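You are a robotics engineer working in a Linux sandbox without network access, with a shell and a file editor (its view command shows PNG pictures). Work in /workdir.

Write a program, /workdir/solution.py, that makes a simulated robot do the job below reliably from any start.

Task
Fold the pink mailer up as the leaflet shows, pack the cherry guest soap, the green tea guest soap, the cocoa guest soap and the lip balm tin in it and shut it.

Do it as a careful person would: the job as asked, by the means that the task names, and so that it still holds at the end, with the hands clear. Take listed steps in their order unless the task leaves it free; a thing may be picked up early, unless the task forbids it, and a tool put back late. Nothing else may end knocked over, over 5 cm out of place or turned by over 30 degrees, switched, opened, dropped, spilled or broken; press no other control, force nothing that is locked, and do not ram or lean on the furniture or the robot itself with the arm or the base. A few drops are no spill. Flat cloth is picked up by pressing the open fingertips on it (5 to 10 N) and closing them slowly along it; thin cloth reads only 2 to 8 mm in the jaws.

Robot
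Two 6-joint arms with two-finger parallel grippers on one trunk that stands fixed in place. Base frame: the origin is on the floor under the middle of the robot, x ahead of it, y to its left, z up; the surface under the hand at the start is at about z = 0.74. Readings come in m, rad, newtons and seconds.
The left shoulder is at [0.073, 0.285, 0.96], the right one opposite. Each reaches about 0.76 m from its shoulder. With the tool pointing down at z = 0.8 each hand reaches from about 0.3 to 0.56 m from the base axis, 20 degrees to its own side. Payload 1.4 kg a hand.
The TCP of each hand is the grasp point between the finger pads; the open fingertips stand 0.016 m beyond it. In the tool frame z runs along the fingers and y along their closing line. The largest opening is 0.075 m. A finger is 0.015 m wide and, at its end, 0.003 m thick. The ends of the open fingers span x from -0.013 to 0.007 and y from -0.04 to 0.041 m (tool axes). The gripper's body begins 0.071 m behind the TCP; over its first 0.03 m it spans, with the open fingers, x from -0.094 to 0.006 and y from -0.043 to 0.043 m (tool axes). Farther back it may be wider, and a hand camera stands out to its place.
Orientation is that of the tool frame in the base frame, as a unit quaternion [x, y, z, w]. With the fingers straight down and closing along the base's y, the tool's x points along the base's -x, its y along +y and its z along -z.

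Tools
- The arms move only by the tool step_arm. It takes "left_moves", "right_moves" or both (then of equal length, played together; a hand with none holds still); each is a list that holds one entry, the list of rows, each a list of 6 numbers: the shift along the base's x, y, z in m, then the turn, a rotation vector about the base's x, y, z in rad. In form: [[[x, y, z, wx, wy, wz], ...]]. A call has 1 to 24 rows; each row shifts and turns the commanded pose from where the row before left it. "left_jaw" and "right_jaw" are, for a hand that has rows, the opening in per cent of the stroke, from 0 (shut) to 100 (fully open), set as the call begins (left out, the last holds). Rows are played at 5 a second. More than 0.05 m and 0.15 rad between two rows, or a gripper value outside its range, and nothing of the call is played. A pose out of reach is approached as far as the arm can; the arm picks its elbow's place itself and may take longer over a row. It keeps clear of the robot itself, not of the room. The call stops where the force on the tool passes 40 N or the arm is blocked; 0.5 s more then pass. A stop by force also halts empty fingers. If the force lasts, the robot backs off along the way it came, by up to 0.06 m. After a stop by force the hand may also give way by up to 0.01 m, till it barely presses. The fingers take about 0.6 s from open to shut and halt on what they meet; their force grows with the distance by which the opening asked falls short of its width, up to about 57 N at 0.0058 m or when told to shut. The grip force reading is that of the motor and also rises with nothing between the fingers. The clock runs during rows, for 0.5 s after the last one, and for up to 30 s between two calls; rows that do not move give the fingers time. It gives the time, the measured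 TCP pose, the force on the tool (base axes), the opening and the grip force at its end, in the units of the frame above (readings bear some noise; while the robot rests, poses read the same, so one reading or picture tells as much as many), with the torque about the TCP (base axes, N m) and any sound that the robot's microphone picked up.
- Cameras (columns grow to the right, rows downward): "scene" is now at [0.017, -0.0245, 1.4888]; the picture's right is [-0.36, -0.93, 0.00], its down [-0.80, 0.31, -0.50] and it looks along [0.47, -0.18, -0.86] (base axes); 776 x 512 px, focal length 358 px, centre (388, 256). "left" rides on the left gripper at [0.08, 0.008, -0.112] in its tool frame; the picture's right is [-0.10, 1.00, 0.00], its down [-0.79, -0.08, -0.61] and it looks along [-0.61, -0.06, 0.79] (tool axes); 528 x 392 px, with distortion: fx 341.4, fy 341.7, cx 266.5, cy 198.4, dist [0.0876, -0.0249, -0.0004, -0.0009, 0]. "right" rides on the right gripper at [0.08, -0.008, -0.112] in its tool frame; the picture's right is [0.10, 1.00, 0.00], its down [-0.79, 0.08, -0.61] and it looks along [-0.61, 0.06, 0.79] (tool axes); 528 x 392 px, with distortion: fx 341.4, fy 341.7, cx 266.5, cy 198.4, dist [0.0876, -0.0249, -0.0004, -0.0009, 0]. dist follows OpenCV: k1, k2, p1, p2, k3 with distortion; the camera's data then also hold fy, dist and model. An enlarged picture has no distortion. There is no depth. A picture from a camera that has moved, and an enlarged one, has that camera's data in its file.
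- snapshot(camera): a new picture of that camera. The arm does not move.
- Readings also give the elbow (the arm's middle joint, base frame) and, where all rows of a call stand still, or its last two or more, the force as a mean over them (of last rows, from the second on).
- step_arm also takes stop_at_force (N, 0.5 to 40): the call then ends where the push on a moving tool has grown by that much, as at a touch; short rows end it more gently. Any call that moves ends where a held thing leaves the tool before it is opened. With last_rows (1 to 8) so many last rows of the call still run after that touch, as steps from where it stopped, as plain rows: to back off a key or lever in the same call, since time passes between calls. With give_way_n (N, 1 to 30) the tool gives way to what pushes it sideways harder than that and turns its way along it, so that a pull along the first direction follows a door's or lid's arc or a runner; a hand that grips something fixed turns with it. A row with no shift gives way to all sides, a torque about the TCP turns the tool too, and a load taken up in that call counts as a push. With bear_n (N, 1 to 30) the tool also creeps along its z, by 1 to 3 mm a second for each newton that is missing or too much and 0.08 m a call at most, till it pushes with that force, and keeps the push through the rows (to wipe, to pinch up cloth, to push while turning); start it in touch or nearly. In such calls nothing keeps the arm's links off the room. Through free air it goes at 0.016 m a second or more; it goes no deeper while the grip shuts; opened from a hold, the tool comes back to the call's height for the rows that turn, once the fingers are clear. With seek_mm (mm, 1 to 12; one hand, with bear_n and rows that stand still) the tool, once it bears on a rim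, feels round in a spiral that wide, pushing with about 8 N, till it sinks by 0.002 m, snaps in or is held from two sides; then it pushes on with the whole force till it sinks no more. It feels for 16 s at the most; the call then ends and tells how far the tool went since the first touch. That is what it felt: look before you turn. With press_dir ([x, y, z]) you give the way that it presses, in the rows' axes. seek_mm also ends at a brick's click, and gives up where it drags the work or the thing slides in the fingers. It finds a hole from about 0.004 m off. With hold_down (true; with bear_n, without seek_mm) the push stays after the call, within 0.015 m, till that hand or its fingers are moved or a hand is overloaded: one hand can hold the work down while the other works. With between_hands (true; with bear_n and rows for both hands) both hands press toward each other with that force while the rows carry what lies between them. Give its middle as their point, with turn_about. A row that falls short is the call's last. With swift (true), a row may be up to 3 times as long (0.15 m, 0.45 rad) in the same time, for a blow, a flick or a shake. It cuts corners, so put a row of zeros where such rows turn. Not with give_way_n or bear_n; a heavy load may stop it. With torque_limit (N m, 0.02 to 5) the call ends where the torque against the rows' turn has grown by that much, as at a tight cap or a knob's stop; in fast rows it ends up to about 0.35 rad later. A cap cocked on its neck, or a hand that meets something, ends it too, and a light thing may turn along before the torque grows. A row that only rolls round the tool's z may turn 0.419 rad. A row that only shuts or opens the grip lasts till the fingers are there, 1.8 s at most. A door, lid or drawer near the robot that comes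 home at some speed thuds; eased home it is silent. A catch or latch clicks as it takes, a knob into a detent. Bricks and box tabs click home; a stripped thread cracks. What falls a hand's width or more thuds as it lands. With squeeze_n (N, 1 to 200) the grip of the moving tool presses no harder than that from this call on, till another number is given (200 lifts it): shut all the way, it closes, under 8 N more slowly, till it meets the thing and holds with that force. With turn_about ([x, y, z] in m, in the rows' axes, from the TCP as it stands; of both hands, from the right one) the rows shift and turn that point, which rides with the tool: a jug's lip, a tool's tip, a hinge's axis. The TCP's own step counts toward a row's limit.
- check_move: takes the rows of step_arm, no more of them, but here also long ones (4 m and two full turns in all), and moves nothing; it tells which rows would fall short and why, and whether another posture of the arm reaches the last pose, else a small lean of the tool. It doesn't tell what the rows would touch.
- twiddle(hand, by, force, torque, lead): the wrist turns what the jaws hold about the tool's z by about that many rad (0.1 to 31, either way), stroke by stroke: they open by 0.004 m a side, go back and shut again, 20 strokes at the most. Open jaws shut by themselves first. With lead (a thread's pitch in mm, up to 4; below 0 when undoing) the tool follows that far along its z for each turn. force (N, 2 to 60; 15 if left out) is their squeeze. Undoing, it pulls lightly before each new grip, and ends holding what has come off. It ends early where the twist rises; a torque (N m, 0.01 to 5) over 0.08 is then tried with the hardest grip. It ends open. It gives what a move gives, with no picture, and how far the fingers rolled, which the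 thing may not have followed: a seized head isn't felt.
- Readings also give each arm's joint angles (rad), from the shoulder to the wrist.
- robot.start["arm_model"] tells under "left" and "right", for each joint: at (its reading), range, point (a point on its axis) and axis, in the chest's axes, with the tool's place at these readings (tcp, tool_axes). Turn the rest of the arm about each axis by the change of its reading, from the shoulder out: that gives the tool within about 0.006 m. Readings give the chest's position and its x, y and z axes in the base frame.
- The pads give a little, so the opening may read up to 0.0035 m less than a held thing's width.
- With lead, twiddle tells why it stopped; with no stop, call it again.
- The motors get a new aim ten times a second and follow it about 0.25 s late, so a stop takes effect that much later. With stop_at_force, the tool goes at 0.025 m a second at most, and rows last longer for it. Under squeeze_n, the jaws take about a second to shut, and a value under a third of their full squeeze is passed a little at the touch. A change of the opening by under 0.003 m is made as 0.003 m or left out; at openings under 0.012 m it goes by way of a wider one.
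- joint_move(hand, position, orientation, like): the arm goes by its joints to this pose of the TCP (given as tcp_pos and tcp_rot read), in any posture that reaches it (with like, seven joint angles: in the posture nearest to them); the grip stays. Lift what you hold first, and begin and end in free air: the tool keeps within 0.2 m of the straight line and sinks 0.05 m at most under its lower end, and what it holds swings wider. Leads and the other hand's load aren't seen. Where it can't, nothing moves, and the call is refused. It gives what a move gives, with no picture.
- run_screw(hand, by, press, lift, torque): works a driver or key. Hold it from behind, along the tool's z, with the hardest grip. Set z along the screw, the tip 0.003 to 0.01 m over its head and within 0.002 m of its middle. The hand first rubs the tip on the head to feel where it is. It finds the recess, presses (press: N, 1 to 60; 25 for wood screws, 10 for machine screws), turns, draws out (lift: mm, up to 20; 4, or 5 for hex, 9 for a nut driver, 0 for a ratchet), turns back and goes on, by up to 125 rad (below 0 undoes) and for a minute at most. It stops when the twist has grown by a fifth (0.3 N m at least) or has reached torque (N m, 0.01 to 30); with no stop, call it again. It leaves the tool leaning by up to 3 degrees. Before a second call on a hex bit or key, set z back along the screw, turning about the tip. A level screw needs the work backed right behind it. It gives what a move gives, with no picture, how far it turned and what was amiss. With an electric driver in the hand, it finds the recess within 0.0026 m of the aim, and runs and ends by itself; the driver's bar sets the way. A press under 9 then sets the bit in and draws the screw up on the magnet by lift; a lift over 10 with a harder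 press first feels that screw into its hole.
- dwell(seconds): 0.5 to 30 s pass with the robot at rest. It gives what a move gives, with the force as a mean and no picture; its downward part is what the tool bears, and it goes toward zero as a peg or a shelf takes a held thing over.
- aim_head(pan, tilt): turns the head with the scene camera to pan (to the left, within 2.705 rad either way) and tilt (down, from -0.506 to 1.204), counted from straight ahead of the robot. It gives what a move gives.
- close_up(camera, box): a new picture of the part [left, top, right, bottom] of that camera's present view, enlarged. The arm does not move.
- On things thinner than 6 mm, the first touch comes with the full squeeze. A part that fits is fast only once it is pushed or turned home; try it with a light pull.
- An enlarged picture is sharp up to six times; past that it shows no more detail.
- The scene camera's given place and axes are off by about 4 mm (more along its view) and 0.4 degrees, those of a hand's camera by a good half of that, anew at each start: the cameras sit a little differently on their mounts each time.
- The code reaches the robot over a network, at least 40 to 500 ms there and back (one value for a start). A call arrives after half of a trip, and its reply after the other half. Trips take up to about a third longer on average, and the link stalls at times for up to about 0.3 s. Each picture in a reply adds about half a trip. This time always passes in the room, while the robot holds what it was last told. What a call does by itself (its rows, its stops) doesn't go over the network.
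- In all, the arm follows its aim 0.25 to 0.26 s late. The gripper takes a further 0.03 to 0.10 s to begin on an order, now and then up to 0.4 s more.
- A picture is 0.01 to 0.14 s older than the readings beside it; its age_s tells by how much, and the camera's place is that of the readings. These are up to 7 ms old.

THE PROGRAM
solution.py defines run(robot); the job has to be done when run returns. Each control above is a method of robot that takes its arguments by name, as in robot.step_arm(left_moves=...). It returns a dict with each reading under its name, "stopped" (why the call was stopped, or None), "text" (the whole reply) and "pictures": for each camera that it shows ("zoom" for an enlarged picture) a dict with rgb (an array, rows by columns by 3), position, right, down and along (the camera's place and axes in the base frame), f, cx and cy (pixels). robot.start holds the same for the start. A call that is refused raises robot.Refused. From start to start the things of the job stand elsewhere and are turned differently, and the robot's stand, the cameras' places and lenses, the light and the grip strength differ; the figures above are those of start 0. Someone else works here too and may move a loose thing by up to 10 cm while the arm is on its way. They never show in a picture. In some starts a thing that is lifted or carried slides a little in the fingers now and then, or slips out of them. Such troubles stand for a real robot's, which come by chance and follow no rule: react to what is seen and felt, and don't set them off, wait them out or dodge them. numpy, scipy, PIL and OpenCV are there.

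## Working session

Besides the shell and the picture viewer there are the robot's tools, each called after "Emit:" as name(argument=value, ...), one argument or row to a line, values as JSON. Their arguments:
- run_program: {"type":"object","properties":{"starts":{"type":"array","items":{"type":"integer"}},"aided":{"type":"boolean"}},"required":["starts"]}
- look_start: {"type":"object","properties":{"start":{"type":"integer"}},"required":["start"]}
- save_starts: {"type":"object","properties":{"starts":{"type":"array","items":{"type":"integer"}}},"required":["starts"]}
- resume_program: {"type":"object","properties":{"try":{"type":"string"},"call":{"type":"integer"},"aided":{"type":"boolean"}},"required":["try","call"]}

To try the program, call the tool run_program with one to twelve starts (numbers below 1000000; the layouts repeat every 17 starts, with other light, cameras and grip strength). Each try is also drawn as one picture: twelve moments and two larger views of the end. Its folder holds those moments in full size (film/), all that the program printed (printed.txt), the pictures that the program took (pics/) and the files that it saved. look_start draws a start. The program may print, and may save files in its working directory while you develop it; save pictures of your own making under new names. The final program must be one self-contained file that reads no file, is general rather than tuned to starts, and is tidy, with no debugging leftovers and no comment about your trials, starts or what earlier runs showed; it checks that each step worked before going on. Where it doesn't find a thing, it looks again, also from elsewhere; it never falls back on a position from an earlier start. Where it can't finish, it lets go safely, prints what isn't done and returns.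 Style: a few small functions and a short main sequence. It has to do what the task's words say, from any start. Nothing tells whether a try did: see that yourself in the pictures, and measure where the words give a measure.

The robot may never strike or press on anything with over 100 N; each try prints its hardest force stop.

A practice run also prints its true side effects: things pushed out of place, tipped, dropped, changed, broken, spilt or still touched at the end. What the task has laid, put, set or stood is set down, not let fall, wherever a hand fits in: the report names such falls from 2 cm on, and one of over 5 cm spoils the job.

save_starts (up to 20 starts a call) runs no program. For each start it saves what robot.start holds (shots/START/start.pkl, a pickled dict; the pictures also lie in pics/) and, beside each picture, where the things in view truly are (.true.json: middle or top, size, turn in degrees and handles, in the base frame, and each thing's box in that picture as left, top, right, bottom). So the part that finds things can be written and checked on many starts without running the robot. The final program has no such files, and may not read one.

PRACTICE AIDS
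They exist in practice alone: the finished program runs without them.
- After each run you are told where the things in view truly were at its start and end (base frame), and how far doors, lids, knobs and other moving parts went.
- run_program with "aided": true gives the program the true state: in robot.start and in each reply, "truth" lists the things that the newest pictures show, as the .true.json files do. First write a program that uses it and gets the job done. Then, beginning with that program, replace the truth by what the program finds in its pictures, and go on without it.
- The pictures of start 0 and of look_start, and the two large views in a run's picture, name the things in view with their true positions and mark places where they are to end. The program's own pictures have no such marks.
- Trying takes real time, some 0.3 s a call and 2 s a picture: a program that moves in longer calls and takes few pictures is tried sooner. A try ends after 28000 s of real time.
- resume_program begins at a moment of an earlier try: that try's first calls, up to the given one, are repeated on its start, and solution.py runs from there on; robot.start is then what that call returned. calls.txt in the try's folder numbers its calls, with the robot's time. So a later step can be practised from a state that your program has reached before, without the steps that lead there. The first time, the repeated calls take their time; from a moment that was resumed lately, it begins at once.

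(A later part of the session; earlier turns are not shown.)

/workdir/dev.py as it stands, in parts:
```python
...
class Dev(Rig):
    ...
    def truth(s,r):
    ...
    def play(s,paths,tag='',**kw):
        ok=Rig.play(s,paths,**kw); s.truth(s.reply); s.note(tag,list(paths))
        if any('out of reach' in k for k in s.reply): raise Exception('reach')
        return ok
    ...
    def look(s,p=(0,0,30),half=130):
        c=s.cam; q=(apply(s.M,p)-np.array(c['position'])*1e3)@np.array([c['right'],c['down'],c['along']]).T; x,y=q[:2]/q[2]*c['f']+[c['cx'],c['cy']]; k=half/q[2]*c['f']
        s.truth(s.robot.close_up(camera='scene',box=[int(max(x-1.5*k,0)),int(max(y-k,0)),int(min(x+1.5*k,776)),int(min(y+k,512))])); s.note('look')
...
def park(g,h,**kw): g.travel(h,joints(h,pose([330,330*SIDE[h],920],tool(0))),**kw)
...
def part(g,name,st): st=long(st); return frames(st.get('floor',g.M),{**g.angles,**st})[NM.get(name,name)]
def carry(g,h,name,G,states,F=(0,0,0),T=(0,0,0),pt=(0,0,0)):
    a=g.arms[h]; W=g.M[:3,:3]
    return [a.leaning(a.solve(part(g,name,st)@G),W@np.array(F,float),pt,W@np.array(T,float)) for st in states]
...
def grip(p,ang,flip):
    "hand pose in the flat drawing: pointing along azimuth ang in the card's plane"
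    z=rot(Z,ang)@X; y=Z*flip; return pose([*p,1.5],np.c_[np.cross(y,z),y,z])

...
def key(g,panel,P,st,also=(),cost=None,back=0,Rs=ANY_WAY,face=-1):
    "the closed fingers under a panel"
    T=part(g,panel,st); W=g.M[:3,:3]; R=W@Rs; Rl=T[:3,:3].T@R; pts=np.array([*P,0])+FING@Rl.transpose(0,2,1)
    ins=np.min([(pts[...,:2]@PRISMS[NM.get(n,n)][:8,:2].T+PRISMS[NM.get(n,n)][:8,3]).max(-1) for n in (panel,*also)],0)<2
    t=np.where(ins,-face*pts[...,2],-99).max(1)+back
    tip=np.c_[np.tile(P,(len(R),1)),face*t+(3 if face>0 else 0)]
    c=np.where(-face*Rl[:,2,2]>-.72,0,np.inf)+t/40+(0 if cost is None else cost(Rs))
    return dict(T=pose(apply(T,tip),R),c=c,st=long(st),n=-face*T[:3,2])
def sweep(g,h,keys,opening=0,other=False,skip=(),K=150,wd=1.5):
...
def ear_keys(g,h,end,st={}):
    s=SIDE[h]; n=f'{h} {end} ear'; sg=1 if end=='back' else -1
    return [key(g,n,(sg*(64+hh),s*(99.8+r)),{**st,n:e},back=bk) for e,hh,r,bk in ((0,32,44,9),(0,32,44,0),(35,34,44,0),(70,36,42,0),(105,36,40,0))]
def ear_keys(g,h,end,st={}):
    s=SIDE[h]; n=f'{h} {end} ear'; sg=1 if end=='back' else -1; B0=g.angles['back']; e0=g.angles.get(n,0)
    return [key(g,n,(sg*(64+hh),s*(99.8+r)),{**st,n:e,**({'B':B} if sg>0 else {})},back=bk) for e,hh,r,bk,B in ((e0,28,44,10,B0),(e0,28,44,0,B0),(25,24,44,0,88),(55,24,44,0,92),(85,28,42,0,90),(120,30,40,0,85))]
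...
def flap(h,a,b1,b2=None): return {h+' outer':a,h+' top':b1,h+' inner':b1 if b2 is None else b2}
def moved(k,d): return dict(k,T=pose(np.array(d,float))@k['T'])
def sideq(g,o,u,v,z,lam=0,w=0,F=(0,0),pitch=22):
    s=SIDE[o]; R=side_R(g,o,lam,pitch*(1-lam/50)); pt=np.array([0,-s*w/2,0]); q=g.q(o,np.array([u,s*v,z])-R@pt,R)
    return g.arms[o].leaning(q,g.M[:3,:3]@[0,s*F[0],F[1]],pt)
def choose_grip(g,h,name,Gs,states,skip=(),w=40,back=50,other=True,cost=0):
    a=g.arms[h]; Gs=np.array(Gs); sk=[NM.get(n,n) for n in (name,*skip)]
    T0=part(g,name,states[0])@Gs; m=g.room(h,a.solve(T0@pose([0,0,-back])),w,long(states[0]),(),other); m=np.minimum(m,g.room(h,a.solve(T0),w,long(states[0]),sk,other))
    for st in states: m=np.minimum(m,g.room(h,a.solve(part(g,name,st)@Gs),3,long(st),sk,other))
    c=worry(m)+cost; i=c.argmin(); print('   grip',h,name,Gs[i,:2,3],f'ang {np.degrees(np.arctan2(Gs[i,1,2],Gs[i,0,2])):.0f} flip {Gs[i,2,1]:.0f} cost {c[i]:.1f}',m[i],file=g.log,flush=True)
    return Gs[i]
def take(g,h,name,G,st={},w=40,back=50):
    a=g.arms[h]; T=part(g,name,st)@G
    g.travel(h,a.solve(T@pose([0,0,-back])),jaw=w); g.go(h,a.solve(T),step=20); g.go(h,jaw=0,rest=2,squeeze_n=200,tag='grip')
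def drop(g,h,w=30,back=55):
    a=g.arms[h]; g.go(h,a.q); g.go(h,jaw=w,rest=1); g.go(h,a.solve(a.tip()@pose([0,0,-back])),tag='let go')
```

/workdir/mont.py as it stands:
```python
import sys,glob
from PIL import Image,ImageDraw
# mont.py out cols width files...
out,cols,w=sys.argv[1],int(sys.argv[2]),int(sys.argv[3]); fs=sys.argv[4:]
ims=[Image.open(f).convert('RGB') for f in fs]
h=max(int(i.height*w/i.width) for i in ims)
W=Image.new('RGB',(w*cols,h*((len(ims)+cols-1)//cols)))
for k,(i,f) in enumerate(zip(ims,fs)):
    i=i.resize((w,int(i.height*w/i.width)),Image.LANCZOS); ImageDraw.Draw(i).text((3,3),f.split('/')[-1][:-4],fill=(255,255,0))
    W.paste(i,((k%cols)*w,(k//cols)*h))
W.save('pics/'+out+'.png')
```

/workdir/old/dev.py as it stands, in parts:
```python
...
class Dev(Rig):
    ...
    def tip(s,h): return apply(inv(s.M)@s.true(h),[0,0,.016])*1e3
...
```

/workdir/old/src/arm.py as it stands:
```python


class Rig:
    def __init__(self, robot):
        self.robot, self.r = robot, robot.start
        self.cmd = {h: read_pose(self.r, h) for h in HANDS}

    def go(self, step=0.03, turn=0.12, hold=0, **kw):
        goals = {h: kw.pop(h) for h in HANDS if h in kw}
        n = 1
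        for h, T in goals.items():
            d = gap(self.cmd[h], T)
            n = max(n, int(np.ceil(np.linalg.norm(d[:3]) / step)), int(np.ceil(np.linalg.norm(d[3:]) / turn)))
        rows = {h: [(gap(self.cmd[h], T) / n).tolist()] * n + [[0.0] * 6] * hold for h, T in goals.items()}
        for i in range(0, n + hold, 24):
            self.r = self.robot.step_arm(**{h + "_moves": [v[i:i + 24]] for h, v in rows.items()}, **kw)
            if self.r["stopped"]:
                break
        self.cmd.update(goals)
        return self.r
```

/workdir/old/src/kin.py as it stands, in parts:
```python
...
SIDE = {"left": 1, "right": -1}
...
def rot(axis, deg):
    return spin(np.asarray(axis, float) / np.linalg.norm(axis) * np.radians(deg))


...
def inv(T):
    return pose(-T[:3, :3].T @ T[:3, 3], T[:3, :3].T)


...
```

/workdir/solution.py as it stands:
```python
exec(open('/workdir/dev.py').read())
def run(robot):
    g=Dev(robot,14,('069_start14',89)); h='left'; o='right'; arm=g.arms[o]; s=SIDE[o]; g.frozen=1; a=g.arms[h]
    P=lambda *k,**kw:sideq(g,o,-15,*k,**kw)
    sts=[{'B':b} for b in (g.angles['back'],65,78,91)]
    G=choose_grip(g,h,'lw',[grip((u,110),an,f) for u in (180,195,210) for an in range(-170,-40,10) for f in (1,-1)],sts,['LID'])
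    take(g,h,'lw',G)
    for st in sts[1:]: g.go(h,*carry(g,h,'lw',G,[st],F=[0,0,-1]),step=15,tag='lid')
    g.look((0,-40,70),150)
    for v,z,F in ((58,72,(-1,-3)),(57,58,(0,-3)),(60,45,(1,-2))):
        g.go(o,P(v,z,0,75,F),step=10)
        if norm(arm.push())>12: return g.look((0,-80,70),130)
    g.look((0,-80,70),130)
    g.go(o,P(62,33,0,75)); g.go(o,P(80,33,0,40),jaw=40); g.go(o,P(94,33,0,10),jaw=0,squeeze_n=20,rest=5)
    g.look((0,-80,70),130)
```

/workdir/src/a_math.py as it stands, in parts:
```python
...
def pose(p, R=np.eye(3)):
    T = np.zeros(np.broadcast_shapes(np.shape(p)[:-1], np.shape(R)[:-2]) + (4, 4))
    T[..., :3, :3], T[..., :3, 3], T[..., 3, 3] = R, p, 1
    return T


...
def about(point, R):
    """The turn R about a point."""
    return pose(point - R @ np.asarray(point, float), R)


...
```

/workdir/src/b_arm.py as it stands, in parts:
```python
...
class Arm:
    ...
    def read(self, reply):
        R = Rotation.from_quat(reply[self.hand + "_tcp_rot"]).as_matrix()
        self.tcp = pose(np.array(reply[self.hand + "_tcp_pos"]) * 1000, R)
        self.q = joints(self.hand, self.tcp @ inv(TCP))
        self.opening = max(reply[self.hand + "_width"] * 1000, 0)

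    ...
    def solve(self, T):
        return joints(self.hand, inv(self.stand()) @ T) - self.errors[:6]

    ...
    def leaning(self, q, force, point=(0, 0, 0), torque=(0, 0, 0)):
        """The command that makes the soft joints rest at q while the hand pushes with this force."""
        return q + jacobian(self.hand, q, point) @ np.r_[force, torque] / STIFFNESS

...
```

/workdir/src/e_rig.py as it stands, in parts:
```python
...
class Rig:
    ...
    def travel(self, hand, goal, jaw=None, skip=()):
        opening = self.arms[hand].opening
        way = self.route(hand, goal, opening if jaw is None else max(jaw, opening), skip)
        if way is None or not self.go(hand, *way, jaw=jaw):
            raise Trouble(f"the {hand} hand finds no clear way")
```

```bash
cd /workdir; for r in 044 046 049 056 057 059 066 067 068 069; do echo "#### $r"; tail -n +2 runs/${r}_start14/solution.py; done
```

```text
#### 044
def run(robot):
    g=Dev(robot,14); h='left'; o='right'; arm=g.arms[h]; N=17
    k=Walk(g,h,(-127,50),(-1,0),tool(-90),w=75); E=k.E; W=g.M[:3,:3]
    def at(b,f,D,gam,lam,w): 
        pt=np.array([0,np.sign(k.L[1])*w/2,-D]); return k.q(swung(E,b,f),k.ori(0,gam,lam),pt),pt
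    keys=[(k.q(E,k.ori(7,0,9),k.L),k.w,{}),(k.q(E,k.ori(0,30,38),k.L),k.w,{}),(k.q(E+[42,0,18],k.ori(7,0,1),k.L),k.w,{}),(at(45,8,30,0,35,30)[0],30,{}),(at(30,8,30,0,35,75)[0],75,{})]
    P,H=g.holder(o,[(u,v,abs(v-E[1])/40) for u in (95,) for v in (0,10,20,30,40,50)],keys,N=N)
    hq=g.hold(o,P,H,N=N)
    enter(k,hq,N); g.frozen=1
    def sw(b,f,D,gam,lam,w,R,**kw):
        q,pt=at(b,f,D,gam,lam,w); F=rot(Y,b)@[R,0,1.3]; return arm.leaning(q,W@F,pt)
    g.go(h,sw(8,3,8,25,40,75,3),sw(16,5,12,15,40,75,3),step=15,tag='b16')
    g.go(h,sw(30,8,25,0,40,75,2),step=20,tag='b30')
    g.look((-60,30,80),120)
    g.go(h,sw(42,8,32,0,38,25,1),jaw=25,step=20,tag='b42')
    g.go(h,sw(42,8,32,0,40,3,0),jaw=0,rest=2,tag='grip')
    g.look((0,0,80),190)
#### 046
def run(robot):
    g=Dev(robot,14,('044_start14',9)); h='left'; o='right'; arm=g.arms[h]; g.M=pose([412,-109,740],rot(Z,-19)); g.frozen=1
    k=Walk(g,h,(-127,54),(-1,0),tool(-90),w=75); E=k.E; W=g.M[:3,:3]
    def at(b,f,D,gam,lam,w): 
        pt=np.array([0,np.sign(k.L[1])*w/2,-D]); return k.q(swung(E,b,f),k.ori(0,gam,lam),pt),pt
    def sw(b,f,D,gam,lam,w,R,**kw):
        q,pt=at(b,f,D,gam,lam,w); F=rot(Y,b)@[R,0,1.3]; return arm.leaning(q,W@F,pt)
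    g.go(h,sw(8,3,8,25,40,75,3),sw(16,5,12,25,40,75,3),sw(30,8,25,25,40,75,2),step=20,tag='b30')
    g.go(h,sw(44,8,38,25,38,25,1),jaw=25,step=20,tag='b42')
    g.go(h,sw(44,8,38,25,38,3,0),jaw=0,rest=2,tag='grip')
    G=inv(part(g,'F',{'floor':g.M@about([64,0,1.5],rot(Y,g.angles['back']))}))@arm.tip(); print(G,file=g.log)
    leave(g,o,60); park(g,o)
    g.M=pose([400,-105,740],rot(Z,-19))
    g.go(h,*carry(g,h,'F',G,[{'floor':g.M@about([64,0,1.5],rot(Y,b)),'F':f} for b,f in ((25,35),(8,60))],F=[0,0,-1],T=[0,200,0]),*carry(g,h,'F',G,[{'F':f} for f in (80,95,108)],F=[0,0,-4],T=[0,250,0]),tag='fold')
    g.look((0,0,60),190)
    g.go(h,*carry(g,h,'F',G,[{'F':85}],F=[0,0,-1]),tag='relax')
    g.frozen=0; g.truth(g.reply); g.note()
    G=inv(part(g,'F',{}))@arm.tip(); print(G,file=g.log)
    pickle.dump(G,open('/workdir/G.pkl','wb'))
#### 049
def run(robot):
    g=Dev(robot,14,('046_start14',12)); h='left'; o='right'; arm=g.arms[h]; M0=g.M=pose([412,-109,740],rot(Z,-19)); g.frozen=1
    up=lambda b,f:{'floor':g.M@about([64,0,1.5],rot(Y,b)),'F':f,'B':b}
    G=inv(part(g,'F',up(g.angles['back'],g.angles['front'])))@arm.tip(); pt=apply(inv(G),[-64,40,1.5])
    def sw(b,f,P,Mf=0): 
        H=(250-Mf+P*128*cs(b))/(128*sn(b)); q=carry(g,h,'F',G,[up(b,f)],F=[H,0,-P],pt=pt,T=[0,Mf,0])[0]
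        print(b,g.room(h,q,3,long(up(b,f)),['front']),file=g.log); return q
    g.go(h,*carry(g,h,'F',G,[up(35,8)],F=[0,0,-1]),tag='b35')
    leave(g,o,25)
    g.M=M0@pose([-110,0,0])
    g.go(h,*carry(g,h,'F',G,[up(35,8)],F=[-1,0,-2]),tag='shift')
    plan=((50,12,4,100),(70,5,5,50),(90,-8,6,-80),(108,-20,6,-200))
    keys=[(carry(g,h,'F',G,[up(b,f)])[0],3,up(b,f)) for b,f,_,_ in plan]+[(sw(*plan[-1]),3,up(112,-20))]
    g.angles.update(back=35,lid=0); M=g.M
    P,H=g.holder(o,[(u,v,abs(v)/100+u/200) for u in (170,190,210) for v in (-80,-50,-20)],keys,N=14)
    st=up(35,8); solids=g.solids; g.solids=lambda a={},skip=():solids({**long(st),**a},skip)
    hq=g.hold(o,P,H,N=14); g.solids=solids
    for p in plan: g.go(h,sw(*p),tag=f'b{p[0]}')
    g.look((60,0,90),190)
    g.go(h,*carry(g,h,'F',G,[up(82,0)],F=[0,0,-2]),tag='b80')
    a=g.arms[o]; T=a.tip(); g.go(o,a.q,a.solve(pose(g.M[:3,:3]@[0,-40,30])@T),a.solve(pose(g.M[:3,:3]@[-20,-150,90])@T),tag='leave')
    st=up(82,0); g.solids=lambda a={},skip=():solids({**long(st),**a},skip); park(g,o); g.solids=solids
    way=[]
    for b,f,u in ((62,0,-90),(44,10,-50),(25,35,-20),(8,60,-10)):
        g.M=M0@pose([u,0,0]); way+=carry(g,h,'F',G,[up(b,f)],F=[0,0,-1],T=[0,150,0])
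    g.go(h,*way,*carry(g,h,'F',G,[{'F':f} for f in (80,95,108)],F=[0,0,-4],T=[0,250,0]),tag='fold')
    g.go(h,*carry(g,h,'F',G,[{'F':88}],F=[0,0,-2]),tag='relax')
    g.frozen=0; g.truth(g.reply); g.look((0,0,90),190)
    G=inv(part(g,'F',{}))@arm.tip(); print(G,file=g.log)
    pickle.dump(G,open('/workdir/G.pkl','wb'))
#### 056
def run(robot):
    g=Dev(robot,14,('049_start14',23)); h='left'; o='right'; arm=g.arms[h]; M0=pose([412,-109,740],rot(Z,-19)); g.frozen=1
    G=pickle.load(open('/workdir/G.pkl','rb')); pt=apply(inv(G),[-64,40,1.5])
    up=lambda b,f:{'floor':g.M@about([64,0,1.5],rot(Y,b)),'F':f,'B':b}
    g.M=M0@pose([-108,0,0]); solids=g.solids
    def sw(b,P,Mf=0,fmax=10,H=0):
        fs=np.arange(fmax,-100,-3); q=np.array(carry(g,h,'F',G,[up(b,f) for f in fs],F=[H,0,-P],pt=pt,T=[0,Mf,0])); m=g.room(h,q,3,long(up(b,0)),['front'])
        i=np.argmax((m[:,0]>12)&(b+fs<=115)); print(b,fs[i],m[i],file=g.log); return q[i]
    g.go(h,sw(108,11,-200,-20,2),tag='press')
    a=g.arms[o]; T=a.tip(); g.go(o,a.q,a.solve(pose(g.M[:3,:3]@[5,-40,25])@T),a.solve(pose(g.M[:3,:3]@[0,-190,70])@T),tag='leave')
    st=up(110,-20); g.solids=lambda a={},skip=():solids({**long(st),**a},skip); g.travel(o,joints(o,pose([300,-450,920],tool(0)))); g.solids=solids
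    g.go(h,sw(125,8,-200,H=1),tag='b125')
    g.go(h,sw(140,6,-200),sw(155,5,-200),tag='b155')
    g.go(h,sw(168,5,-200),tag='b168'); g.look((130,0,60),190)
    g.go(h,sw(155,3),sw(140,3),sw(120,3),sw(100,2),sw(80,1,0,0),tag='b80')
    way=[]
    for b,f,u in ((62,0,-90),(44,10,-50),(25,35,-20),(8,60,-10)):
        g.M=M0@pose([u,0,0]); way+=carry(g,h,'F',G,[up(b,f)],F=[0,0,-1],T=[0,100,0])
    g.go(h,*way,*carry(g,h,'F',G,[{'F':f} for f in (80,90)],F=[0,0,-3],T=[0,150,0]),tag='fold')
    g.frozen=0; g.truth(g.reply); g.look((0,0,90),190)
    G=inv(part(g,'F',{}))@arm.tip(); print(G,file=g.log)
#### 057
def run(robot):
    g=Dev(robot,14,('056_start14',27)); h='left'; o='right'; arm=g.arms[h]; M0=pose([412,-109,740],rot(Z,-19)); g.frozen=1
    G=pickle.load(open('/workdir/G.pkl','rb')); pt=apply(inv(G),[-64,40,1.5])
    up=lambda b,f:{'floor':g.M@about([64,0,1.5],rot(Y,b)),'F':f,'B':b}
    g.M=M0@pose([-108,0,0]); solids=g.solids
    def sw(b,P,Mf=0,fmax=10,H=0):
        fs=np.arange(fmax,-100,-3); q=np.array(carry(g,h,'F',G,[up(b,f) for f in fs],F=[H,0,-P],pt=pt,T=[0,Mf,0])); m=g.room(h,q,3,long(up(b,0)),['front'])
        i=np.argmax((m[:,0]>10)&(b+fs<=115)); print(b,fs[i],m[i],file=g.log); return q[i]
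    g.go(h,sw(143,8,-150,H=1),tag='b143',rest=1)
    g.go(h,sw(125,2),sw(110,2,0,-25),tag='b110'); g.go(h,sw(90,2,0,-22),sw(70,2,0,-18),tag='b70')
    for b,f,u in ((55,-10,-80),(40,5,-50),(25,30,-20),(8,60,-10)):
        g.M=M0@pose([u,0,0]); q=carry(g,h,'F',G,[up(b,f)],F=[0,0,-2],T=[0,50,0]); print(g.room(h,q[0],3),file=g.log); g.go(h,*q)
    g.go(h,*carry(g,h,'F',G,[{'F':f} for f in (80,90)],F=[0,0,-3],T=[0,150,0]),tag='fold')
    g.frozen=0; g.truth(g.reply); g.look((0,0,90),190)
    G=inv(part(g,'F',{}))@arm.tip(); print(G,file=g.log)
#### 059
def run(robot):
    g=Dev(robot,14,('058_start14',53)); h='left'; o='right'; arm=g.arms[o]; s=SIDE[o]; g.frozen=1
    G=inv(part(g,'F',{}))@g.arms[h].tip()
    g.go(h,*carry(g,h,'F',G,[{'F':90}],F=[0,0,-8]),tag='press')
    for end in ('back',):
        n=f'{o} {end} ear'; ks=ear_keys(g,o,end); qs,c=sweep(g,o,ks,other=True)
        T=arm.tip(qs[0]); pre=arm.solve(T@pose([0,0,-35]))
        g.travel(o,pre,jaw=0); g.go(o,qs[0])
        for q,k in zip(qs[2:],ks[2:]): g.go(o,arm.leaning(q,k['n']*2),step=20)
        g.look((0,-80,50),130)
        g.go(o,arm.solve(pose([0,0,45])@arm.tip()@pose([0,0,-25])),tag='off'); g.snap()
    park(g,o)
    g.look((0,-80,50),130)
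#### 066
def run(robot):
    g=Dev(robot,14,('061_start14',66)); h='left'; o='right'; arm=g.arms[o]; s=SIDE[o]; g.frozen=1
    up={'floor':g.M@about([0,237,0],rot(X,-8)),'F':62}
    g0=pickle.load(open('/workdir/runs/059_start14/states.pkl','rb'))[65]; a0=copy.copy(g.arms[h]); a0.__dict__.update(g0[0][h])
    G=inv(frames(g0[1],g0[3])['front'])@a0.tip(); pickle.dump(G,open('/workdir/G2.pkl','wb'))
    n='ri'; P=(-42,s*215); al=('ro','rt')
    cost=lambda R:abs(R[:,0,1])*1.5
    k0=key(g,n,P,up,al,cost,back=6)
    ks=[moved(k0,g.M[:3,:3]@[0,s*38,0]),k0,key(g,n,P,{'F':62,**flap(o,14,0)},al,cost)]+[key(g,n,(-42,s*v),{'F':F,**flap(o,a,3)},al,cost) for a,v,F in ((35,212,62),(55,208,65),(75,205,80))]
    qs,c=sweep(g,o,ks,other=True,skip=('rfe','rbe'))
    g.angles['floor']=up['floor']
    g.travel(o,qs[0],jaw=0); del g.angles['floor']; g.go(o,qs[1]); g.look((0,-120,50),150)
    g.play({h:carry(g,h,'F',G,[{'F':62}],F=[0,0,-9]),o:[arm.leaning(qs[2],ks[2]['n']*1.5)]},step=10,tag='down')
    for q,k in zip(qs[3:],ks[3:]):
        g.play({h:carry(g,h,'F',G,[{'F':k['st']['front']}],F=-k['n']@g.M[:3,:3]*[1,1,0]*1.5+[0,0,-9]),o:[arm.leaning(q,k['n']*1.5)]},step=15,tag='up')
    g.look((0,-80,50),150)
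#### 067
def run(robot):
    g=Dev(robot,14,('066_start14',75)); h='left'; o='right'; arm=g.arms[o]; s=SIDE[o]; g.frozen=0; g.truth(robot.start); g.frozen=1
    G=inv(part(g,'F',{}))@g.arms[h].tip(); u=-15
    g.go(h,*carry(g,h,'F',G,[{'F':72}],F=[0,0,-9]))
    g.go(o,arm.solve(g.M@pose([0,s*75,-10])@inv(g.M)@arm.tip()),tag='off')
    def P(v,z,lam=0,w=0,F=(0,0),pitch=22):
        R=side_R(g,o,lam,pitch); pt=np.array([0,-s*w/2,0]); q=g.q(o,np.array([u,s*v,z])-R@pt,R)
        print('    ',v,z,g.room(o,q,w,skip=[NM[k] for k in ('ro','rt','ri','rfe','rbe')]),file=g.log)
        return arm.leaning(q,g.M[:3,:3]@[0,s*F[0],F[1]],pt)
    H=lambda F,f=0,N=10:carry(g,h,'F',G,[{'F':F}],F=[0,s*f,-N])
    g.travel(o,P(215,45,50))
    g.go(o,P(185,62,48),P(155,88,32,F=(-1,1)))
    g.play({o:[P(125,100,15,F=(-2,0))],h:H(80,2)},step=15)
    g.play({o:[P(110,103,5,F=(-3,0))],h:H(91,3)},step=15)
    g.look((0,-80,70),130)
    g.go(o,P(112,103,0,75),jaw=75)
    for v,z,F in ((90,103,(-4,0)),(72,95,(-3,-2)),(58,72,(-1,-3)),(60,45,(1,-2))):
        g.play({o:[P(v,z,0,75,F)],h:H(91,-F[0])},step=10)
    g.look((0,-80,70),130)
    g.go(o,P(62,33,0,75)); g.go(o,P(80,33,0,40),jaw=40); g.go(o,P(94,33,0,10),jaw=0,squeeze_n=20,rest=5)
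    g.look((0,-80,70),130)
#### 068
def run(robot):
    g=Dev(robot,14,('067_start14',77)); h='left'; o='right'; arm=g.arms[o]; s=SIDE[o]; g.frozen=0; g.truth(robot.start); g.frozen=1
    G=inv(part(g,'F',{}))@g.arms[h].tip(); u=-15
    def P(v,z,lam=0,w=0,F=(0,0),pitch=22):
        R=side_R(g,o,lam,pitch*(1-lam/50)); pt=np.array([0,-s*w/2,0]); q=g.q(o,np.array([u,s*v,z])-R@pt,R)
        print('    ',v,z,g.room(o,q,w,skip=[NM[k] for k in ('ro','rt','ri','rfe','rbe')]),file=g.log)
        return arm.leaning(q,g.M[:3,:3]@[0,s*F[0],F[1]],pt)
    H=lambda F,f=0,N=10:carry(g,h,'F',G,[{'F':F}],F=[0,s*f,-N])
    g.travel(o,P(215,45,50))
    g.go(o,P(185,62,48),P(155,88,32,F=(-1,1)))
    g.play({o:[P(125,100,15,F=(-2,0))],h:H(80,2)},step=15)
    g.play({o:[P(110,103,5,F=(-3,0))],h:H(91,3)},step=15)
    g.look((0,-80,70),130)
    g.go(o,P(112,103,0,75),jaw=75)
    for v,z,F in ((90,103,(-4,0)),(72,95,(-3,-2)),(58,72,(-1,-3)),(60,45,(1,-2))):
        g.play({o:[P(v,z,0,75,F)],h:H(91,-F[0])},step=10)
    g.look((0,-80,70),130)
    g.go(o,P(62,33,0,75)); g.go(o,P(80,33,0,40),jaw=40); g.go(o,P(94,33,0,10),jaw=0,squeeze_n=20,rest=5)
    g.look((0,-80,70),130)
#### 069
def run(robot):
    g=Dev(robot,14,('068_start14',85)); h='left'; o='right'; arm=g.arms[o]; s=SIDE[o]; g.frozen=1; a=g.arms[h]
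    P=lambda *k,**kw:sideq(g,o,-15,*k,**kw)
    g.go(o,P(64,86,0,75,(-1,-3)),step=10)
    g.go(h,a.q); g.go(h,jaw=30,rest=2); g.go(h,a.solve(a.tip()@pose([0,0,-55])),tag='let go')
    B0=g.angles['back']
    ks=[key(g,'lw',(185,122),{'B':b},('LID',),back=bk) for b,bk in ((B0,10),(B0,0),(75,0),(93,0))]; ks=[moved(ks[0],g.M[:3,:3]@[0,45,0])]+ks
    qs,c=sweep(g,h,ks,other=True)
    g.travel(h,qs[0],jaw=0); g.go(h,qs[1]); g.look((0,-40,70),150)
    for q,k in zip(qs[3:],ks[3:]): g.go(h,a.leaning(q,k['n']*1),step=15,tag='lid')
    g.look((0,-40,70),150)
    for v,z,F in ((58,72,(-1,-3)),(57,58,(0,-3)),(60,45,(1,-2))):
        g.go(o,P(v,z,0,75,F),step=10)
        if norm(arm.push())>12: return g.look((0,-80,70),130)
    g.look((0,-80,70),130)
    g.go(o,P(62,33,0,75)); g.go(o,P(80,33,0,40),jaw=40); g.go(o,P(94,33,0,10),jaw=0,squeeze_n=20,rest=5)
    g.look((0,-80,70),130)
```

```bash
cd /workdir; for r in 067 068; do echo "#### $r"; cut -c1-220 runs/${r}_start14/log.txt; done; cat last.sh
```

```text
#### 067
76  l[-77.   40.   30.9] P[  1.5  -0.9 -11.6] w2.4/59 ri=7.5 F=72.7 rt=8.6 rfe=81.1 ro=67 rbe=72.6 M([0.405, -0.094, 0.742], -108.0, 0)
77 off r[ -43.  -213.4   89.8] P[-0.5 -1.2  0.8] ri=1.1 rt=1 rfe=56.9 ro=28.5 rbe=51.5 M([0.405, -0.094, 0.741], -108.0, 0)
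     215 45 [ 25.3  -0.3  59.5  46.6 228.1]
78  r[ -13.  -219.8   43.3] P[0. 0. 0.]  [right hand out of reach, approached as far as the arm can: row 23 (row 23: the arm would meet the robot's body; short by 0.004 m and 0.017 rad)]
#### 068
     215 45 [ 35.1  36.3  60.7  42.  228.8]
78  r[ -12.4 -217.7   44.8] P[-0.5  0.7  0.3]  M([0.405, -0.094, 0.741], -108.0, 0)
     185 62 [ 36.2  52.   78.9  66.1 196.8]
     155 88 [ 42.1  81.9 113.   99.1 161.5]
79  r[ -15.  -152.9   89.7] P[ 0.1  1.3 -0.7] ri=5.4 rt=6.2 ro=58.5 rfe=77.4 rbe=65.9
     125 100 [ 45.1  95.7 130.1  87.4 118.5]
80  r[ -17.9 -122.5   95.6] P[-0.3 -0.5  3.4] l[-73.7  38.9  31.8] P[-0.7 -1.5 -8.5] w2.4/60 ri=6 F=79.4 rt=7 rfe=86.1 ro=76.1 rbe=79.4
     110 103 [ 49.8  95.4 134.1  83.6  78.8]
81  r[-14.2 -99.2 107.2] P[0.2 1.  0. ] l[-66.6  38.7  33. ] P[-0.4 -2.5 -8.6] w2.4/59 F=90.4 ro=88.9 rfe=89.5 rbe=89.8
82 look  
     112 103 [ 45.4  83.6 134.1  76.7  80.3]
83  r[ -13.5 -146.9  104.9] P[ 0.5  0.1 -2.6] w74.5/0 rt=6.2 ro=86.5 rbe=87
     90 103 [ 48.6  87.9 134.1  76.7  59.9]
84  r[ -16.8 -123.8  103.8] P[-0.3  2.6  2.7] w74.4/0 l[-66.1  38.1  33.3] P[-0.2 -3.8 -9.5] w2.4/59 ri=12.4 rt=14.6 rfe=90 ro=90.4 rbe=93.9 B=47.6
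     72 95 [ 50.5  85.8 126.1  69.4  36.6]
85  r[ -17.4 -110.7   94.8] P[-0.   2.4 -0.4] w74.5/0 l[-66.1  38.5  33.2] P[-0.2 -2.8 -9.4] w2.4/59 ri=13.6 rt=35.3 rbe=99.4 B=49.2
     58 72 [ 50.4  74.9 103.1  49.5  20.7]
86  r[ -17.3 -101.8   80.2] P[ 1.6  1.9 -8.6] w74.2/0 l[-65.8  39.5  32.8] P[-0.2 -0.9 -9.5] w2.4/59 rt=49 ri=24 rbe=105.9 B=56.1
     60 45 [47.7 63.3 76.1 30.8 26.1]
87  r[ -16.9 -102.8   74.4] P[  6.4   2.9 -28.5] w74.1/0 l[-65.1  41.4  32.6] P[-0.4  0.9 -9.6] w2.4/59 rt=38.9 ri=41 rfe=91.1 rbe=106.5 B=57
88 look  
     62 33 [46.5 59.4 64.1 26.2 34.3]
89  r[ -16.8 -101.    70.5] P[  8.6   5.3 -35.6] w74.0/0 ri=43.2 rfe=110.8 ro=91.1 rbe=107.9 B=57.9
     80 33 [46.4 59.2 64.1 26.2 37.9]
90  r[-15.2 -86.   68.7] P[  7.9   4.2 -30.8] w39.4/0 ri=45.1 rfe=107.7 rbe=108.5 B=58.5
     94 33 [46.6 59.5 64.1 26.2 36.4]
91  r[ -9.3 -78.4  68.6] P[  7.    3.3 -26.9] ri=46.9 rt=39.5 rfe=90.2 ro=90.5 rbe=109.7 B=59.5
92 look  
d=$(ls -d runs/* | sort | tail -1); echo $d; cat $d/log.txt; f=$(ls $d/pics/*zoom*.png 2>/dev/null | grep -v /000_); [ -n "$f" ] && python3 mont.py m ${1:-2} ${2:-600} $f
```

View /workdir/start0/pics/000_scene.png

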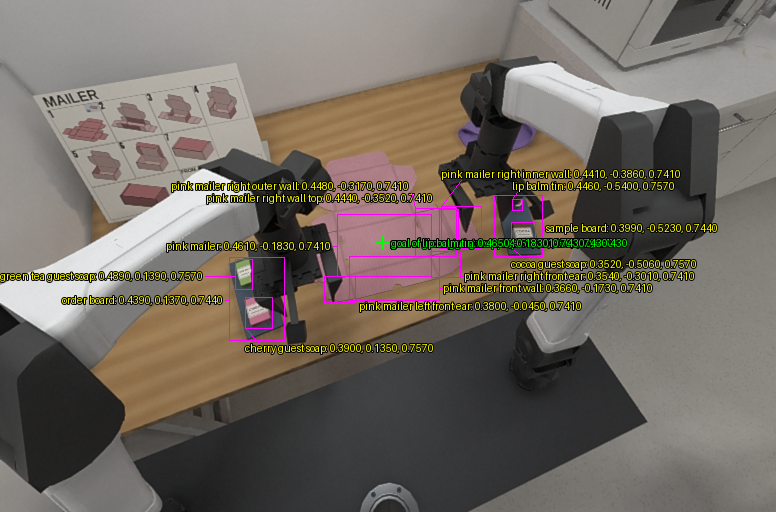

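```bash
cd /workdir; cat >> dev.py <<'EOF'

def sync(g):
    g.frozen=0; g.truth(g.reply); g.frozen=1
def held(g,h,name='F'): return inv(part(g,name,{}))@g.arms[h].tip()
def ears(g,o,G):
    h=OTHER[o]; arm=g.arms[o]
    g.go(h,*carry(g,h,'F',G,[{'F':88}],F=[0,0,-9]),tag='press')
    for end in ('front','back'):
        ks=ear_keys(g,o,end); qs,c=sweep(g,o,ks,other=True)
        g.travel(o,arm.solve(arm.tip(qs[0])@pose([0,0,-35])),jaw=0); g.go(o,qs[0])
        g.go(o,*[arm.leaning(q,k['n']*2) for q,k in zip(qs[2:],ks[2:])],step=20,tag=end)
        g.go(o,arm.solve(pose([0,0,45])@arm.tip()@pose([0,0,-25])),tag='off')
def lift_flap(g,o,G):
    h=OTHER[o]; arm=g.arms[o]; s=SIDE[o]; c=o[0]
    up={'floor':g.M@about([0,-s*237,0],rot(X,s*8)),'F':62}
    g.go(h,*carry(g,h,'F',G,[{'F':62}],F=[0,0,-2]),*carry(g,h,'F',G,[up]),tag='roll')
    n=c+'i'; P=(-42,s*215); al=(c+'o',c+'t'); cost=lambda R:abs(R[:,0,1])*1.5
    k0=key(g,n,P,up,al,cost,back=6)
    ks=[moved(k0,g.M[:3,:3]@[0,s*38,0]),k0,key(g,n,P,{'F':62,**flap(o,14,0)},al,cost)]+[key(g,n,(-42,s*v),{'F':F,**flap(o,a,3)},al,cost) for a,v,F in ((35,212,62),(55,208,65),(75,205,72))]
    qs,_=sweep(g,o,ks,other=True,skip=(c+'fe',c+'be'))
    g.angles['floor']=up['floor']; g.travel(o,qs[0],jaw=0); del g.angles['floor']; g.go(o,qs[1])
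    g.play({h:carry(g,h,'F',G,[{'F':62}],F=[0,0,-9]),o:[arm.leaning(qs[2],ks[2]['n']*1.5)]},step=10,tag='down')
    for q,k in zip(qs[3:],ks[3:]):
        g.play({h:carry(g,h,'F',G,[{'F':k['st']['front']}],F=-k['n']@g.M[:3,:3]*[1,1,0]*1.5+[0,0,-9]),o:[arm.leaning(q,k['n']*1.5)]},step=15,tag='up')
EOF
cat > solution.py <<'EOF'
exec(open('/workdir/dev.py').read())
def run(robot):
    g=Dev(robot,14,('067_start14',77)); h='left'; o='right'; arm=g.arms[o]; s=SIDE[o]; sync(g)
    G=held(g,h)
    P=lambda *k,**kw:sideq(g,o,-15,*k,**kw)
    H=lambda F,f=0,N=10:carry(g,h,'F',G,[{'F':F}],F=[0,s*f,-N])
    g.travel(o,P(215,45,50))
    g.go(o,P(185,62,48),P(155,88,32,F=(-1,1)),P(125,100,15,F=(-2,0)))
    g.play({o:[P(108,100,5,F=(-3,0))],h:H(68,3)},step=15)
    g.play({o:[P(92,100,0,F=(-4,0))],h:H(65,4)},step=15)
    g.play({o:[P(200,110,30)],h:H(72,0)},tag='off'); g.look((0,-80,70),130)
    Gs=[grip((-127+d,s*v),a,f) for v in (45,60,75) for d in (28,) for a in range(-45,46,9) for f in (1,-1)]
    for F in (62,72,85): choose_grip(g,o,'F',Gs,[{'F':F}],skip=('rfe',))
    G2=choose_grip(g,o,'F',Gs,[{'F':72}],skip=('rfe',))
    choose_grip(g,o,'F',Gs,[{'F':62},{'F':90}],skip=('rfe',),other=False)
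    g.look((0,0,70),190)
EOF
```

```text
(no output)
```

Emit:
resume_program(
  try="runs/067_start14",
  call=77,
  aided=true,
)

```text
start 14: the program ran to its end; ended at 119 s after 7 calls; force stops 0; side effects: mailer front is still touched; picture: runs/071_start14/film.png
truly, at the start (base frame, m): pink mailer middle [0.412, -0.109, 0.741], turned -109.0 degrees; cherry guest soap middle [0.509, 0.232, 0.757], turned 64.0 degrees; pink mailer inside top [0.416, -0.11, 0.743], turned -109.0 degrees; green tea guest soap middle [0.419, 0.276, 0.757], turned 64.0 degrees; cocoa guest soap middle [0.371, -0.4, 0.757], turned -90.0 degrees; lip balm tin middle [0.471, -0.4, 0.757], turned -90.0 degrees; pink mailer right outer wall middle [0.367, -0.236, 0.741], turned to 0.0 degrees (shut 90.0, open 0.0); pink mailer right wall top middle [0.356, -0.269, 0.741], turned to 0.0 degrees (shut 90.0, open 0.0); pink mailer right inner wall middle [0.344, -0.302, 0.741], turned to 0.0 degrees (shut 90.0, open 0.0); pink mailer right back ear middle [0.458, -0.261, 0.741], turned to 0.0 degrees (shut 90.0, open 0.0); pink mailer right front ear middle [0.28, -0.199, 0.741], turned to -0.0 degrees (shut 90.0, open 0.0); sample board middle [0.421, -0.4, 0.744], turned -90.0 degrees; pink mailer back wall middle [0.502, -0.14, 0.741], turned to -0.0 degrees (shut 90.0, open 0.0); pink mailer front wall middle [0.322, -0.077, 0.741], turned to 0.0 degrees (shut 90.0, open 0.0); pink mailer right lid wing middle [0.554, -0.281, 0.741], turned to 0.0 degrees (shut 90.0, open 0.0); pink mailer left front ear middle [0.365, 0.044, 0.741], turned to -0.0 degrees (shut 90.0, open 0.0)
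truly, at the end (base frame, m): pink mailer middle [0.405, -0.094, 0.741], turned -108.0 degrees; cherry guest soap middle [0.509, 0.232, 0.757], turned 64.0 degrees; pink mailer inside top [0.409, -0.095, 0.743], turned -108.0 degrees; green tea guest soap middle [0.419, 0.276, 0.757], turned 64.0 degrees; cocoa guest soap middle [0.371, -0.4, 0.757], turned -90.0 degrees; lip balm tin middle [0.471, -0.4, 0.757], turned -90.0 degrees; pink mailer front wall middle [0.334, -0.072, 0.771], turned to 71.2 degrees (shut 90.0, open 0.0); pink mailer right inner wall middle [0.351, -0.263, 0.81], turned to 1.3 degrees (shut 90.0, open 0.0); pink mailer left front ear middle [0.374, 0.051, 0.77], turned to 0.3 degrees (shut 90.0, open 0.0); pink mailer right wall top middle [0.358, -0.239, 0.786], turned to 1.2 degrees (shut 90.0, open 0.0); pink mailer left outer wall middle [0.446, 0.035, 0.742], turned to 0.7 degrees (shut 90.0, open 0.0); pink mailer right outer wall middle [0.366, -0.215, 0.763], turned to 42.1 degrees (shut 90.0, open 0.0); pink mailer right front ear middle [0.325, -0.185, 0.779], turned to 67.2 degrees (shut 90.0, open 0.0); pink mailer right back ear middle [0.433, -0.226, 0.779], turned to 53.0 degrees (shut 90.0, open 0.0); pink mailer left wall top middle [0.456, 0.068, 0.742], turned to 1.3 degrees (shut 90.0, open 0.0); pink mailer back wall middle [0.486, -0.12, 0.765], turned to 47.8 degrees (shut 90.0, open 0.0)
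truly, parts that move: pink mailer right outer wall turns from 90 (shut) to 0 (open) degrees: 0 at the start, 0 to 96.3 on the way, 42.1 at the end; pink mailer right wall top turns from 90 (shut) to 0 (open) degrees: 0 at the start, 0 to 11.1 on the way, 1.2 at the end; pink mailer right inner wall turns from 90 (shut) to 0 (open) degrees: 0 at the start, 0 to 9.7 on the way, 1.3 at the end; pink mailer right back ear turns from 90 (shut) to 0 (open) degrees: 0 at the start, 0 to 100.8 on the way, 53 at the end; pink mailer right front ear turns from 90 (shut) to 0 (open) degrees: -0 at the start, -0 to 105.1 on the way, 67.2 at the end; pink mailer back wall turns from 90 (shut) to 0 (open) degrees: -0 at the start, -0 to 47.8 on the way, 47.8 at the end; pink mailer front wall turns from 90 (shut) to 0 (open) degrees: 0 at the start, 0 to 79 on the way, 71.2 at the end; pink mailer right lid wing turns from 90 (shut) to 0 (open) degrees: 0 at the start, 0 to 1.4 on the way, 1.4 at the end
```

```bash
cd /workdir; sh last.sh
```

```text
runs/071_start14
78  r[ -12.4 -217.7   44.8] P[-0.5  0.7  0.3]  M([0.405, -0.094, 0.741], -108.0, 0)
79  r[ -17.6 -122.7   96. ] P[-0.1  0.2  2.7] ri=6.2 rt=7.3 rfe=84.4 ro=75.7 rbe=79.2
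80  r[-13.5 -97.7 105.3] P[ 0.3  1.3 -0.7] l[-79.9  38.1  29.9] P[  1.2  -3.2 -11.3] w2.4/60 F=68.7 rfe=89.4 ro=89.6 rbe=90.8 M([0.405, -0.094, 0.742], -108.0, 0)
81  r[-13.6 -78.8 104.7] P[ 0.2  2.1 -0.2] l[-81.6  37.7  29.3] P[  1.6  -4.3 -11.5] w2.4/59 ri=9.7 F=65.9 rt=11.1 rfe=105.1 ro=96.3 rbe=100.8 B=47.7 M([0.405, -0.094, 0.741], -108.0, 0)
82 off r[ -11.4 -199.1  109. ] P[-0.3 -1.4  2.8] l[-78.8  41.5  29.8] P[-0.9  0.3 -8.6] w2.4/59 F=71.2 ri=1.3 rt=1.2 ro=42.1 rfe=67.3 rbe=53
83 look  
   grip right F [-99. -75.] ang 27 flip -1 cost 5.7 [13.5 29.8 46.8 42.5  9.7]
   grip right F [-99. -75.] ang 36 flip -1 cost 0.8 [13.7 49.8 52.7 19.3 27.5]
   grip right F [-99. -60.] ang 45 flip -1 cost 2.2 [22.  80.4 53.7  6.5 32. ]
   grip right F [-99. -75.] ang 36 flip -1 cost 0.8 [13.7 49.8 52.7 19.3 27.5]
   grip right F [-99. -45.] ang -9 flip -1 cost 0.0 [34.3 65.1 45.3 37.1 99. ]
84 look  
```

```bash
cd /workdir; cat > solution.py <<'EOF'
exec(open('/workdir/dev.py').read())
def run(robot):
    g=Dev(robot,14,('071_start14',84)); o='left'; h='right'; arm=g.arms[o]; s=SIDE[o]; sync(g)
    G=grip((-99,-75),36,-1)
    take(g,h,'F',G); drop(g,o); park(g,o); sync(g); G=held(g,h); print(G,file=g.log)
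    ears(g,o,G); g.look((0,0,70),190); sync(g)
    lift_flap(g,o,G); sync(g)
    P=lambda *k,**kw:sideq(g,o,-15,*k,**kw)
    H=lambda F,f=0,N=10:carry(g,h,'F',G,[{'F':F}],F=[0,s*f,-N])
    g.go(o,arm.solve(g.M@pose([0,s*75,-10])@inv(g.M)@arm.tip()),tag='off')
    g.travel(o,P(215,45,50))
    g.go(o,P(185,62,48),P(155,88,32,F=(-1,1)))
    g.play({o:[P(125,100,15,F=(-2,0))],h:H(80,2)},step=15)
    g.play({o:[P(110,103,5,F=(-3,0))],h:H(91,3)},step=15)
    g.go(o,P(112,103,0,75),jaw=75)
    for v,z,F in ((90,103,(-4,0)),(72,95,(-3,-2)),(64,86,(-1,-3))):
        g.play({o:[P(v,z,0,75,F)],h:H(91,-F[0])},step=10)
    g.look((0,0,70),190)
EOF
```

```text
(no output)
```

Emit:
resume_program(
  try="runs/071_start14",
  call=84,
  aided=true,
)

```text
start 14: the program ran to its end; ended at 176 s after 34 calls; force stops 0; side effects: mailer front is still touched; picture: runs/072_start14/film.png
truly, at the start (base frame, m): pink mailer middle [0.412, -0.109, 0.741], turned -109.0 degrees; cherry guest soap middle [0.509, 0.232, 0.757], turned 64.0 degrees; pink mailer inside top [0.416, -0.11, 0.743], turned -109.0 degrees; green tea guest soap middle [0.419, 0.276, 0.757], turned 64.0 degrees; cocoa guest soap middle [0.371, -0.4, 0.757], turned -90.0 degrees; lip balm tin middle [0.471, -0.4, 0.757], turned -90.0 degrees; pink mailer right outer wall middle [0.367, -0.236, 0.741], turned to 0.0 degrees (shut 90.0, open 0.0); pink mailer right wall top middle [0.356, -0.269, 0.741], turned to 0.0 degrees (shut 90.0, open 0.0); pink mailer right inner wall middle [0.344, -0.302, 0.741], turned to 0.0 degrees (shut 90.0, open 0.0); pink mailer right back ear middle [0.458, -0.261, 0.741], turned to 0.0 degrees (shut 90.0, open 0.0); pink mailer right front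 ear middle [0.28, -0.199, 0.741], turned to -0.0 degrees (shut 90.0, open 0.0); sample board middle [0.421, -0.4, 0.744], turned -90.0 degrees; pink mailer back wall middle [0.502, -0.14, 0.741], turned to -0.0 degrees (shut 90.0, open 0.0); pink mailer front wall middle [0.322, -0.077, 0.741], turned to 0.0 degrees (shut 90.0, open 0.0); pink mailer right lid wing middle [0.554, -0.281, 0.741], turned to 0.0 degrees (shut 90.0, open 0.0); pink mailer left front ear middle [0.365, 0.044, 0.741], turned to -0.0 degrees (shut 90.0, open 0.0)
truly, at the end (base frame, m): pink mailer middle [0.415, -0.092, 0.742], turned -109.0 degrees; pink mailer inside top [0.418, -0.094, 0.743], turned -109.0 degrees; green tea guest soap middle [0.419, 0.276, 0.757], turned 64.0 degrees; cocoa guest soap middle [0.371, -0.4, 0.757], turned -90.0 degrees; lip balm tin middle [0.471, -0.4, 0.757], turned -90.0 degrees; pink mailer right front ear middle [0.335, -0.191, 0.772], turned to 48.1 degrees (shut 90.0, open 0.0); pink mailer left front ear middle [0.415, 0.026, 0.772], turned to 65.3 degrees (shut 90.0, open 0.0); pink mailer front wall middle [0.354, -0.071, 0.773], turned to 89.1 degrees (shut 90.0, open 0.0); pink mailer right outer wall middle [0.37, -0.22, 0.744], turned to 4.3 degrees (shut 90.0, open 0.0); pink mailer left outer wall middle [0.459, 0.035, 0.742], turned to 0.3 degrees (shut 90.0, open 0.0); pink mailer right wall top middle [0.359, -0.253, 0.747], turned to 1.1 degrees (shut 90.0, open 0.0); pink mailer left wall top middle [0.47, 0.068, 0.742], turned to -0.3 degrees (shut 90.0, open 0.0); pink mailer left back ear middle [0.525, 0.004, 0.772], turned to 17.2 degrees (shut 90.0, open 0.0); pink mailer right back ear middle [0.433, -0.223, 0.779], turned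 to 52.8 degrees (shut 90.0, open 0.0); pink mailer right inner wall middle [0.348, -0.285, 0.751], turned to 1.2 degrees (shut 90.0, open 0.0); pink mailer left inner wall middle [0.482, 0.1, 0.742], turned to -0.4 degrees (shut 90.0, open 0.0)
truly, parts that move: pink mailer right outer wall turns from 90 (shut) to 0 (open) degrees: 0 at the start, 0 to 96.3 on the way, 4.3 at the end; pink mailer right wall top turns from 90 (shut) to 0 (open) degrees: 0 at the start, 0 to 11.1 on the way, 1.1 at the end; pink mailer right inner wall turns from 90 (shut) to 0 (open) degrees: 0 at the start, 0 to 9.7 on the way, 1.2 at the end; pink mailer right back ear turns from 90 (shut) to 0 (open) degrees: 0 at the start, 0 to 100.8 on the way, 52.8 at the end; pink mailer right front ear turns from 90 (shut) to 0 (open) degrees: -0 at the start, -0 to 105.1 on the way, 48.1 at the end; pink mailer back wall turns from 90 (shut) to 0 (open) degrees: -0 at the start, -0 to 58.9 on the way, 58.9 at the end; pink mailer front wall turns from 90 (shut) to 0 (open) degrees: 0 at the start, 0 to 89.1 on the way, 89.1 at the end; pink mailer right lid wing turns from 90 (shut) to 0 (open) degrees: 0 at the start, 0 to 1.4 on the way, 1.4 at the end
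```

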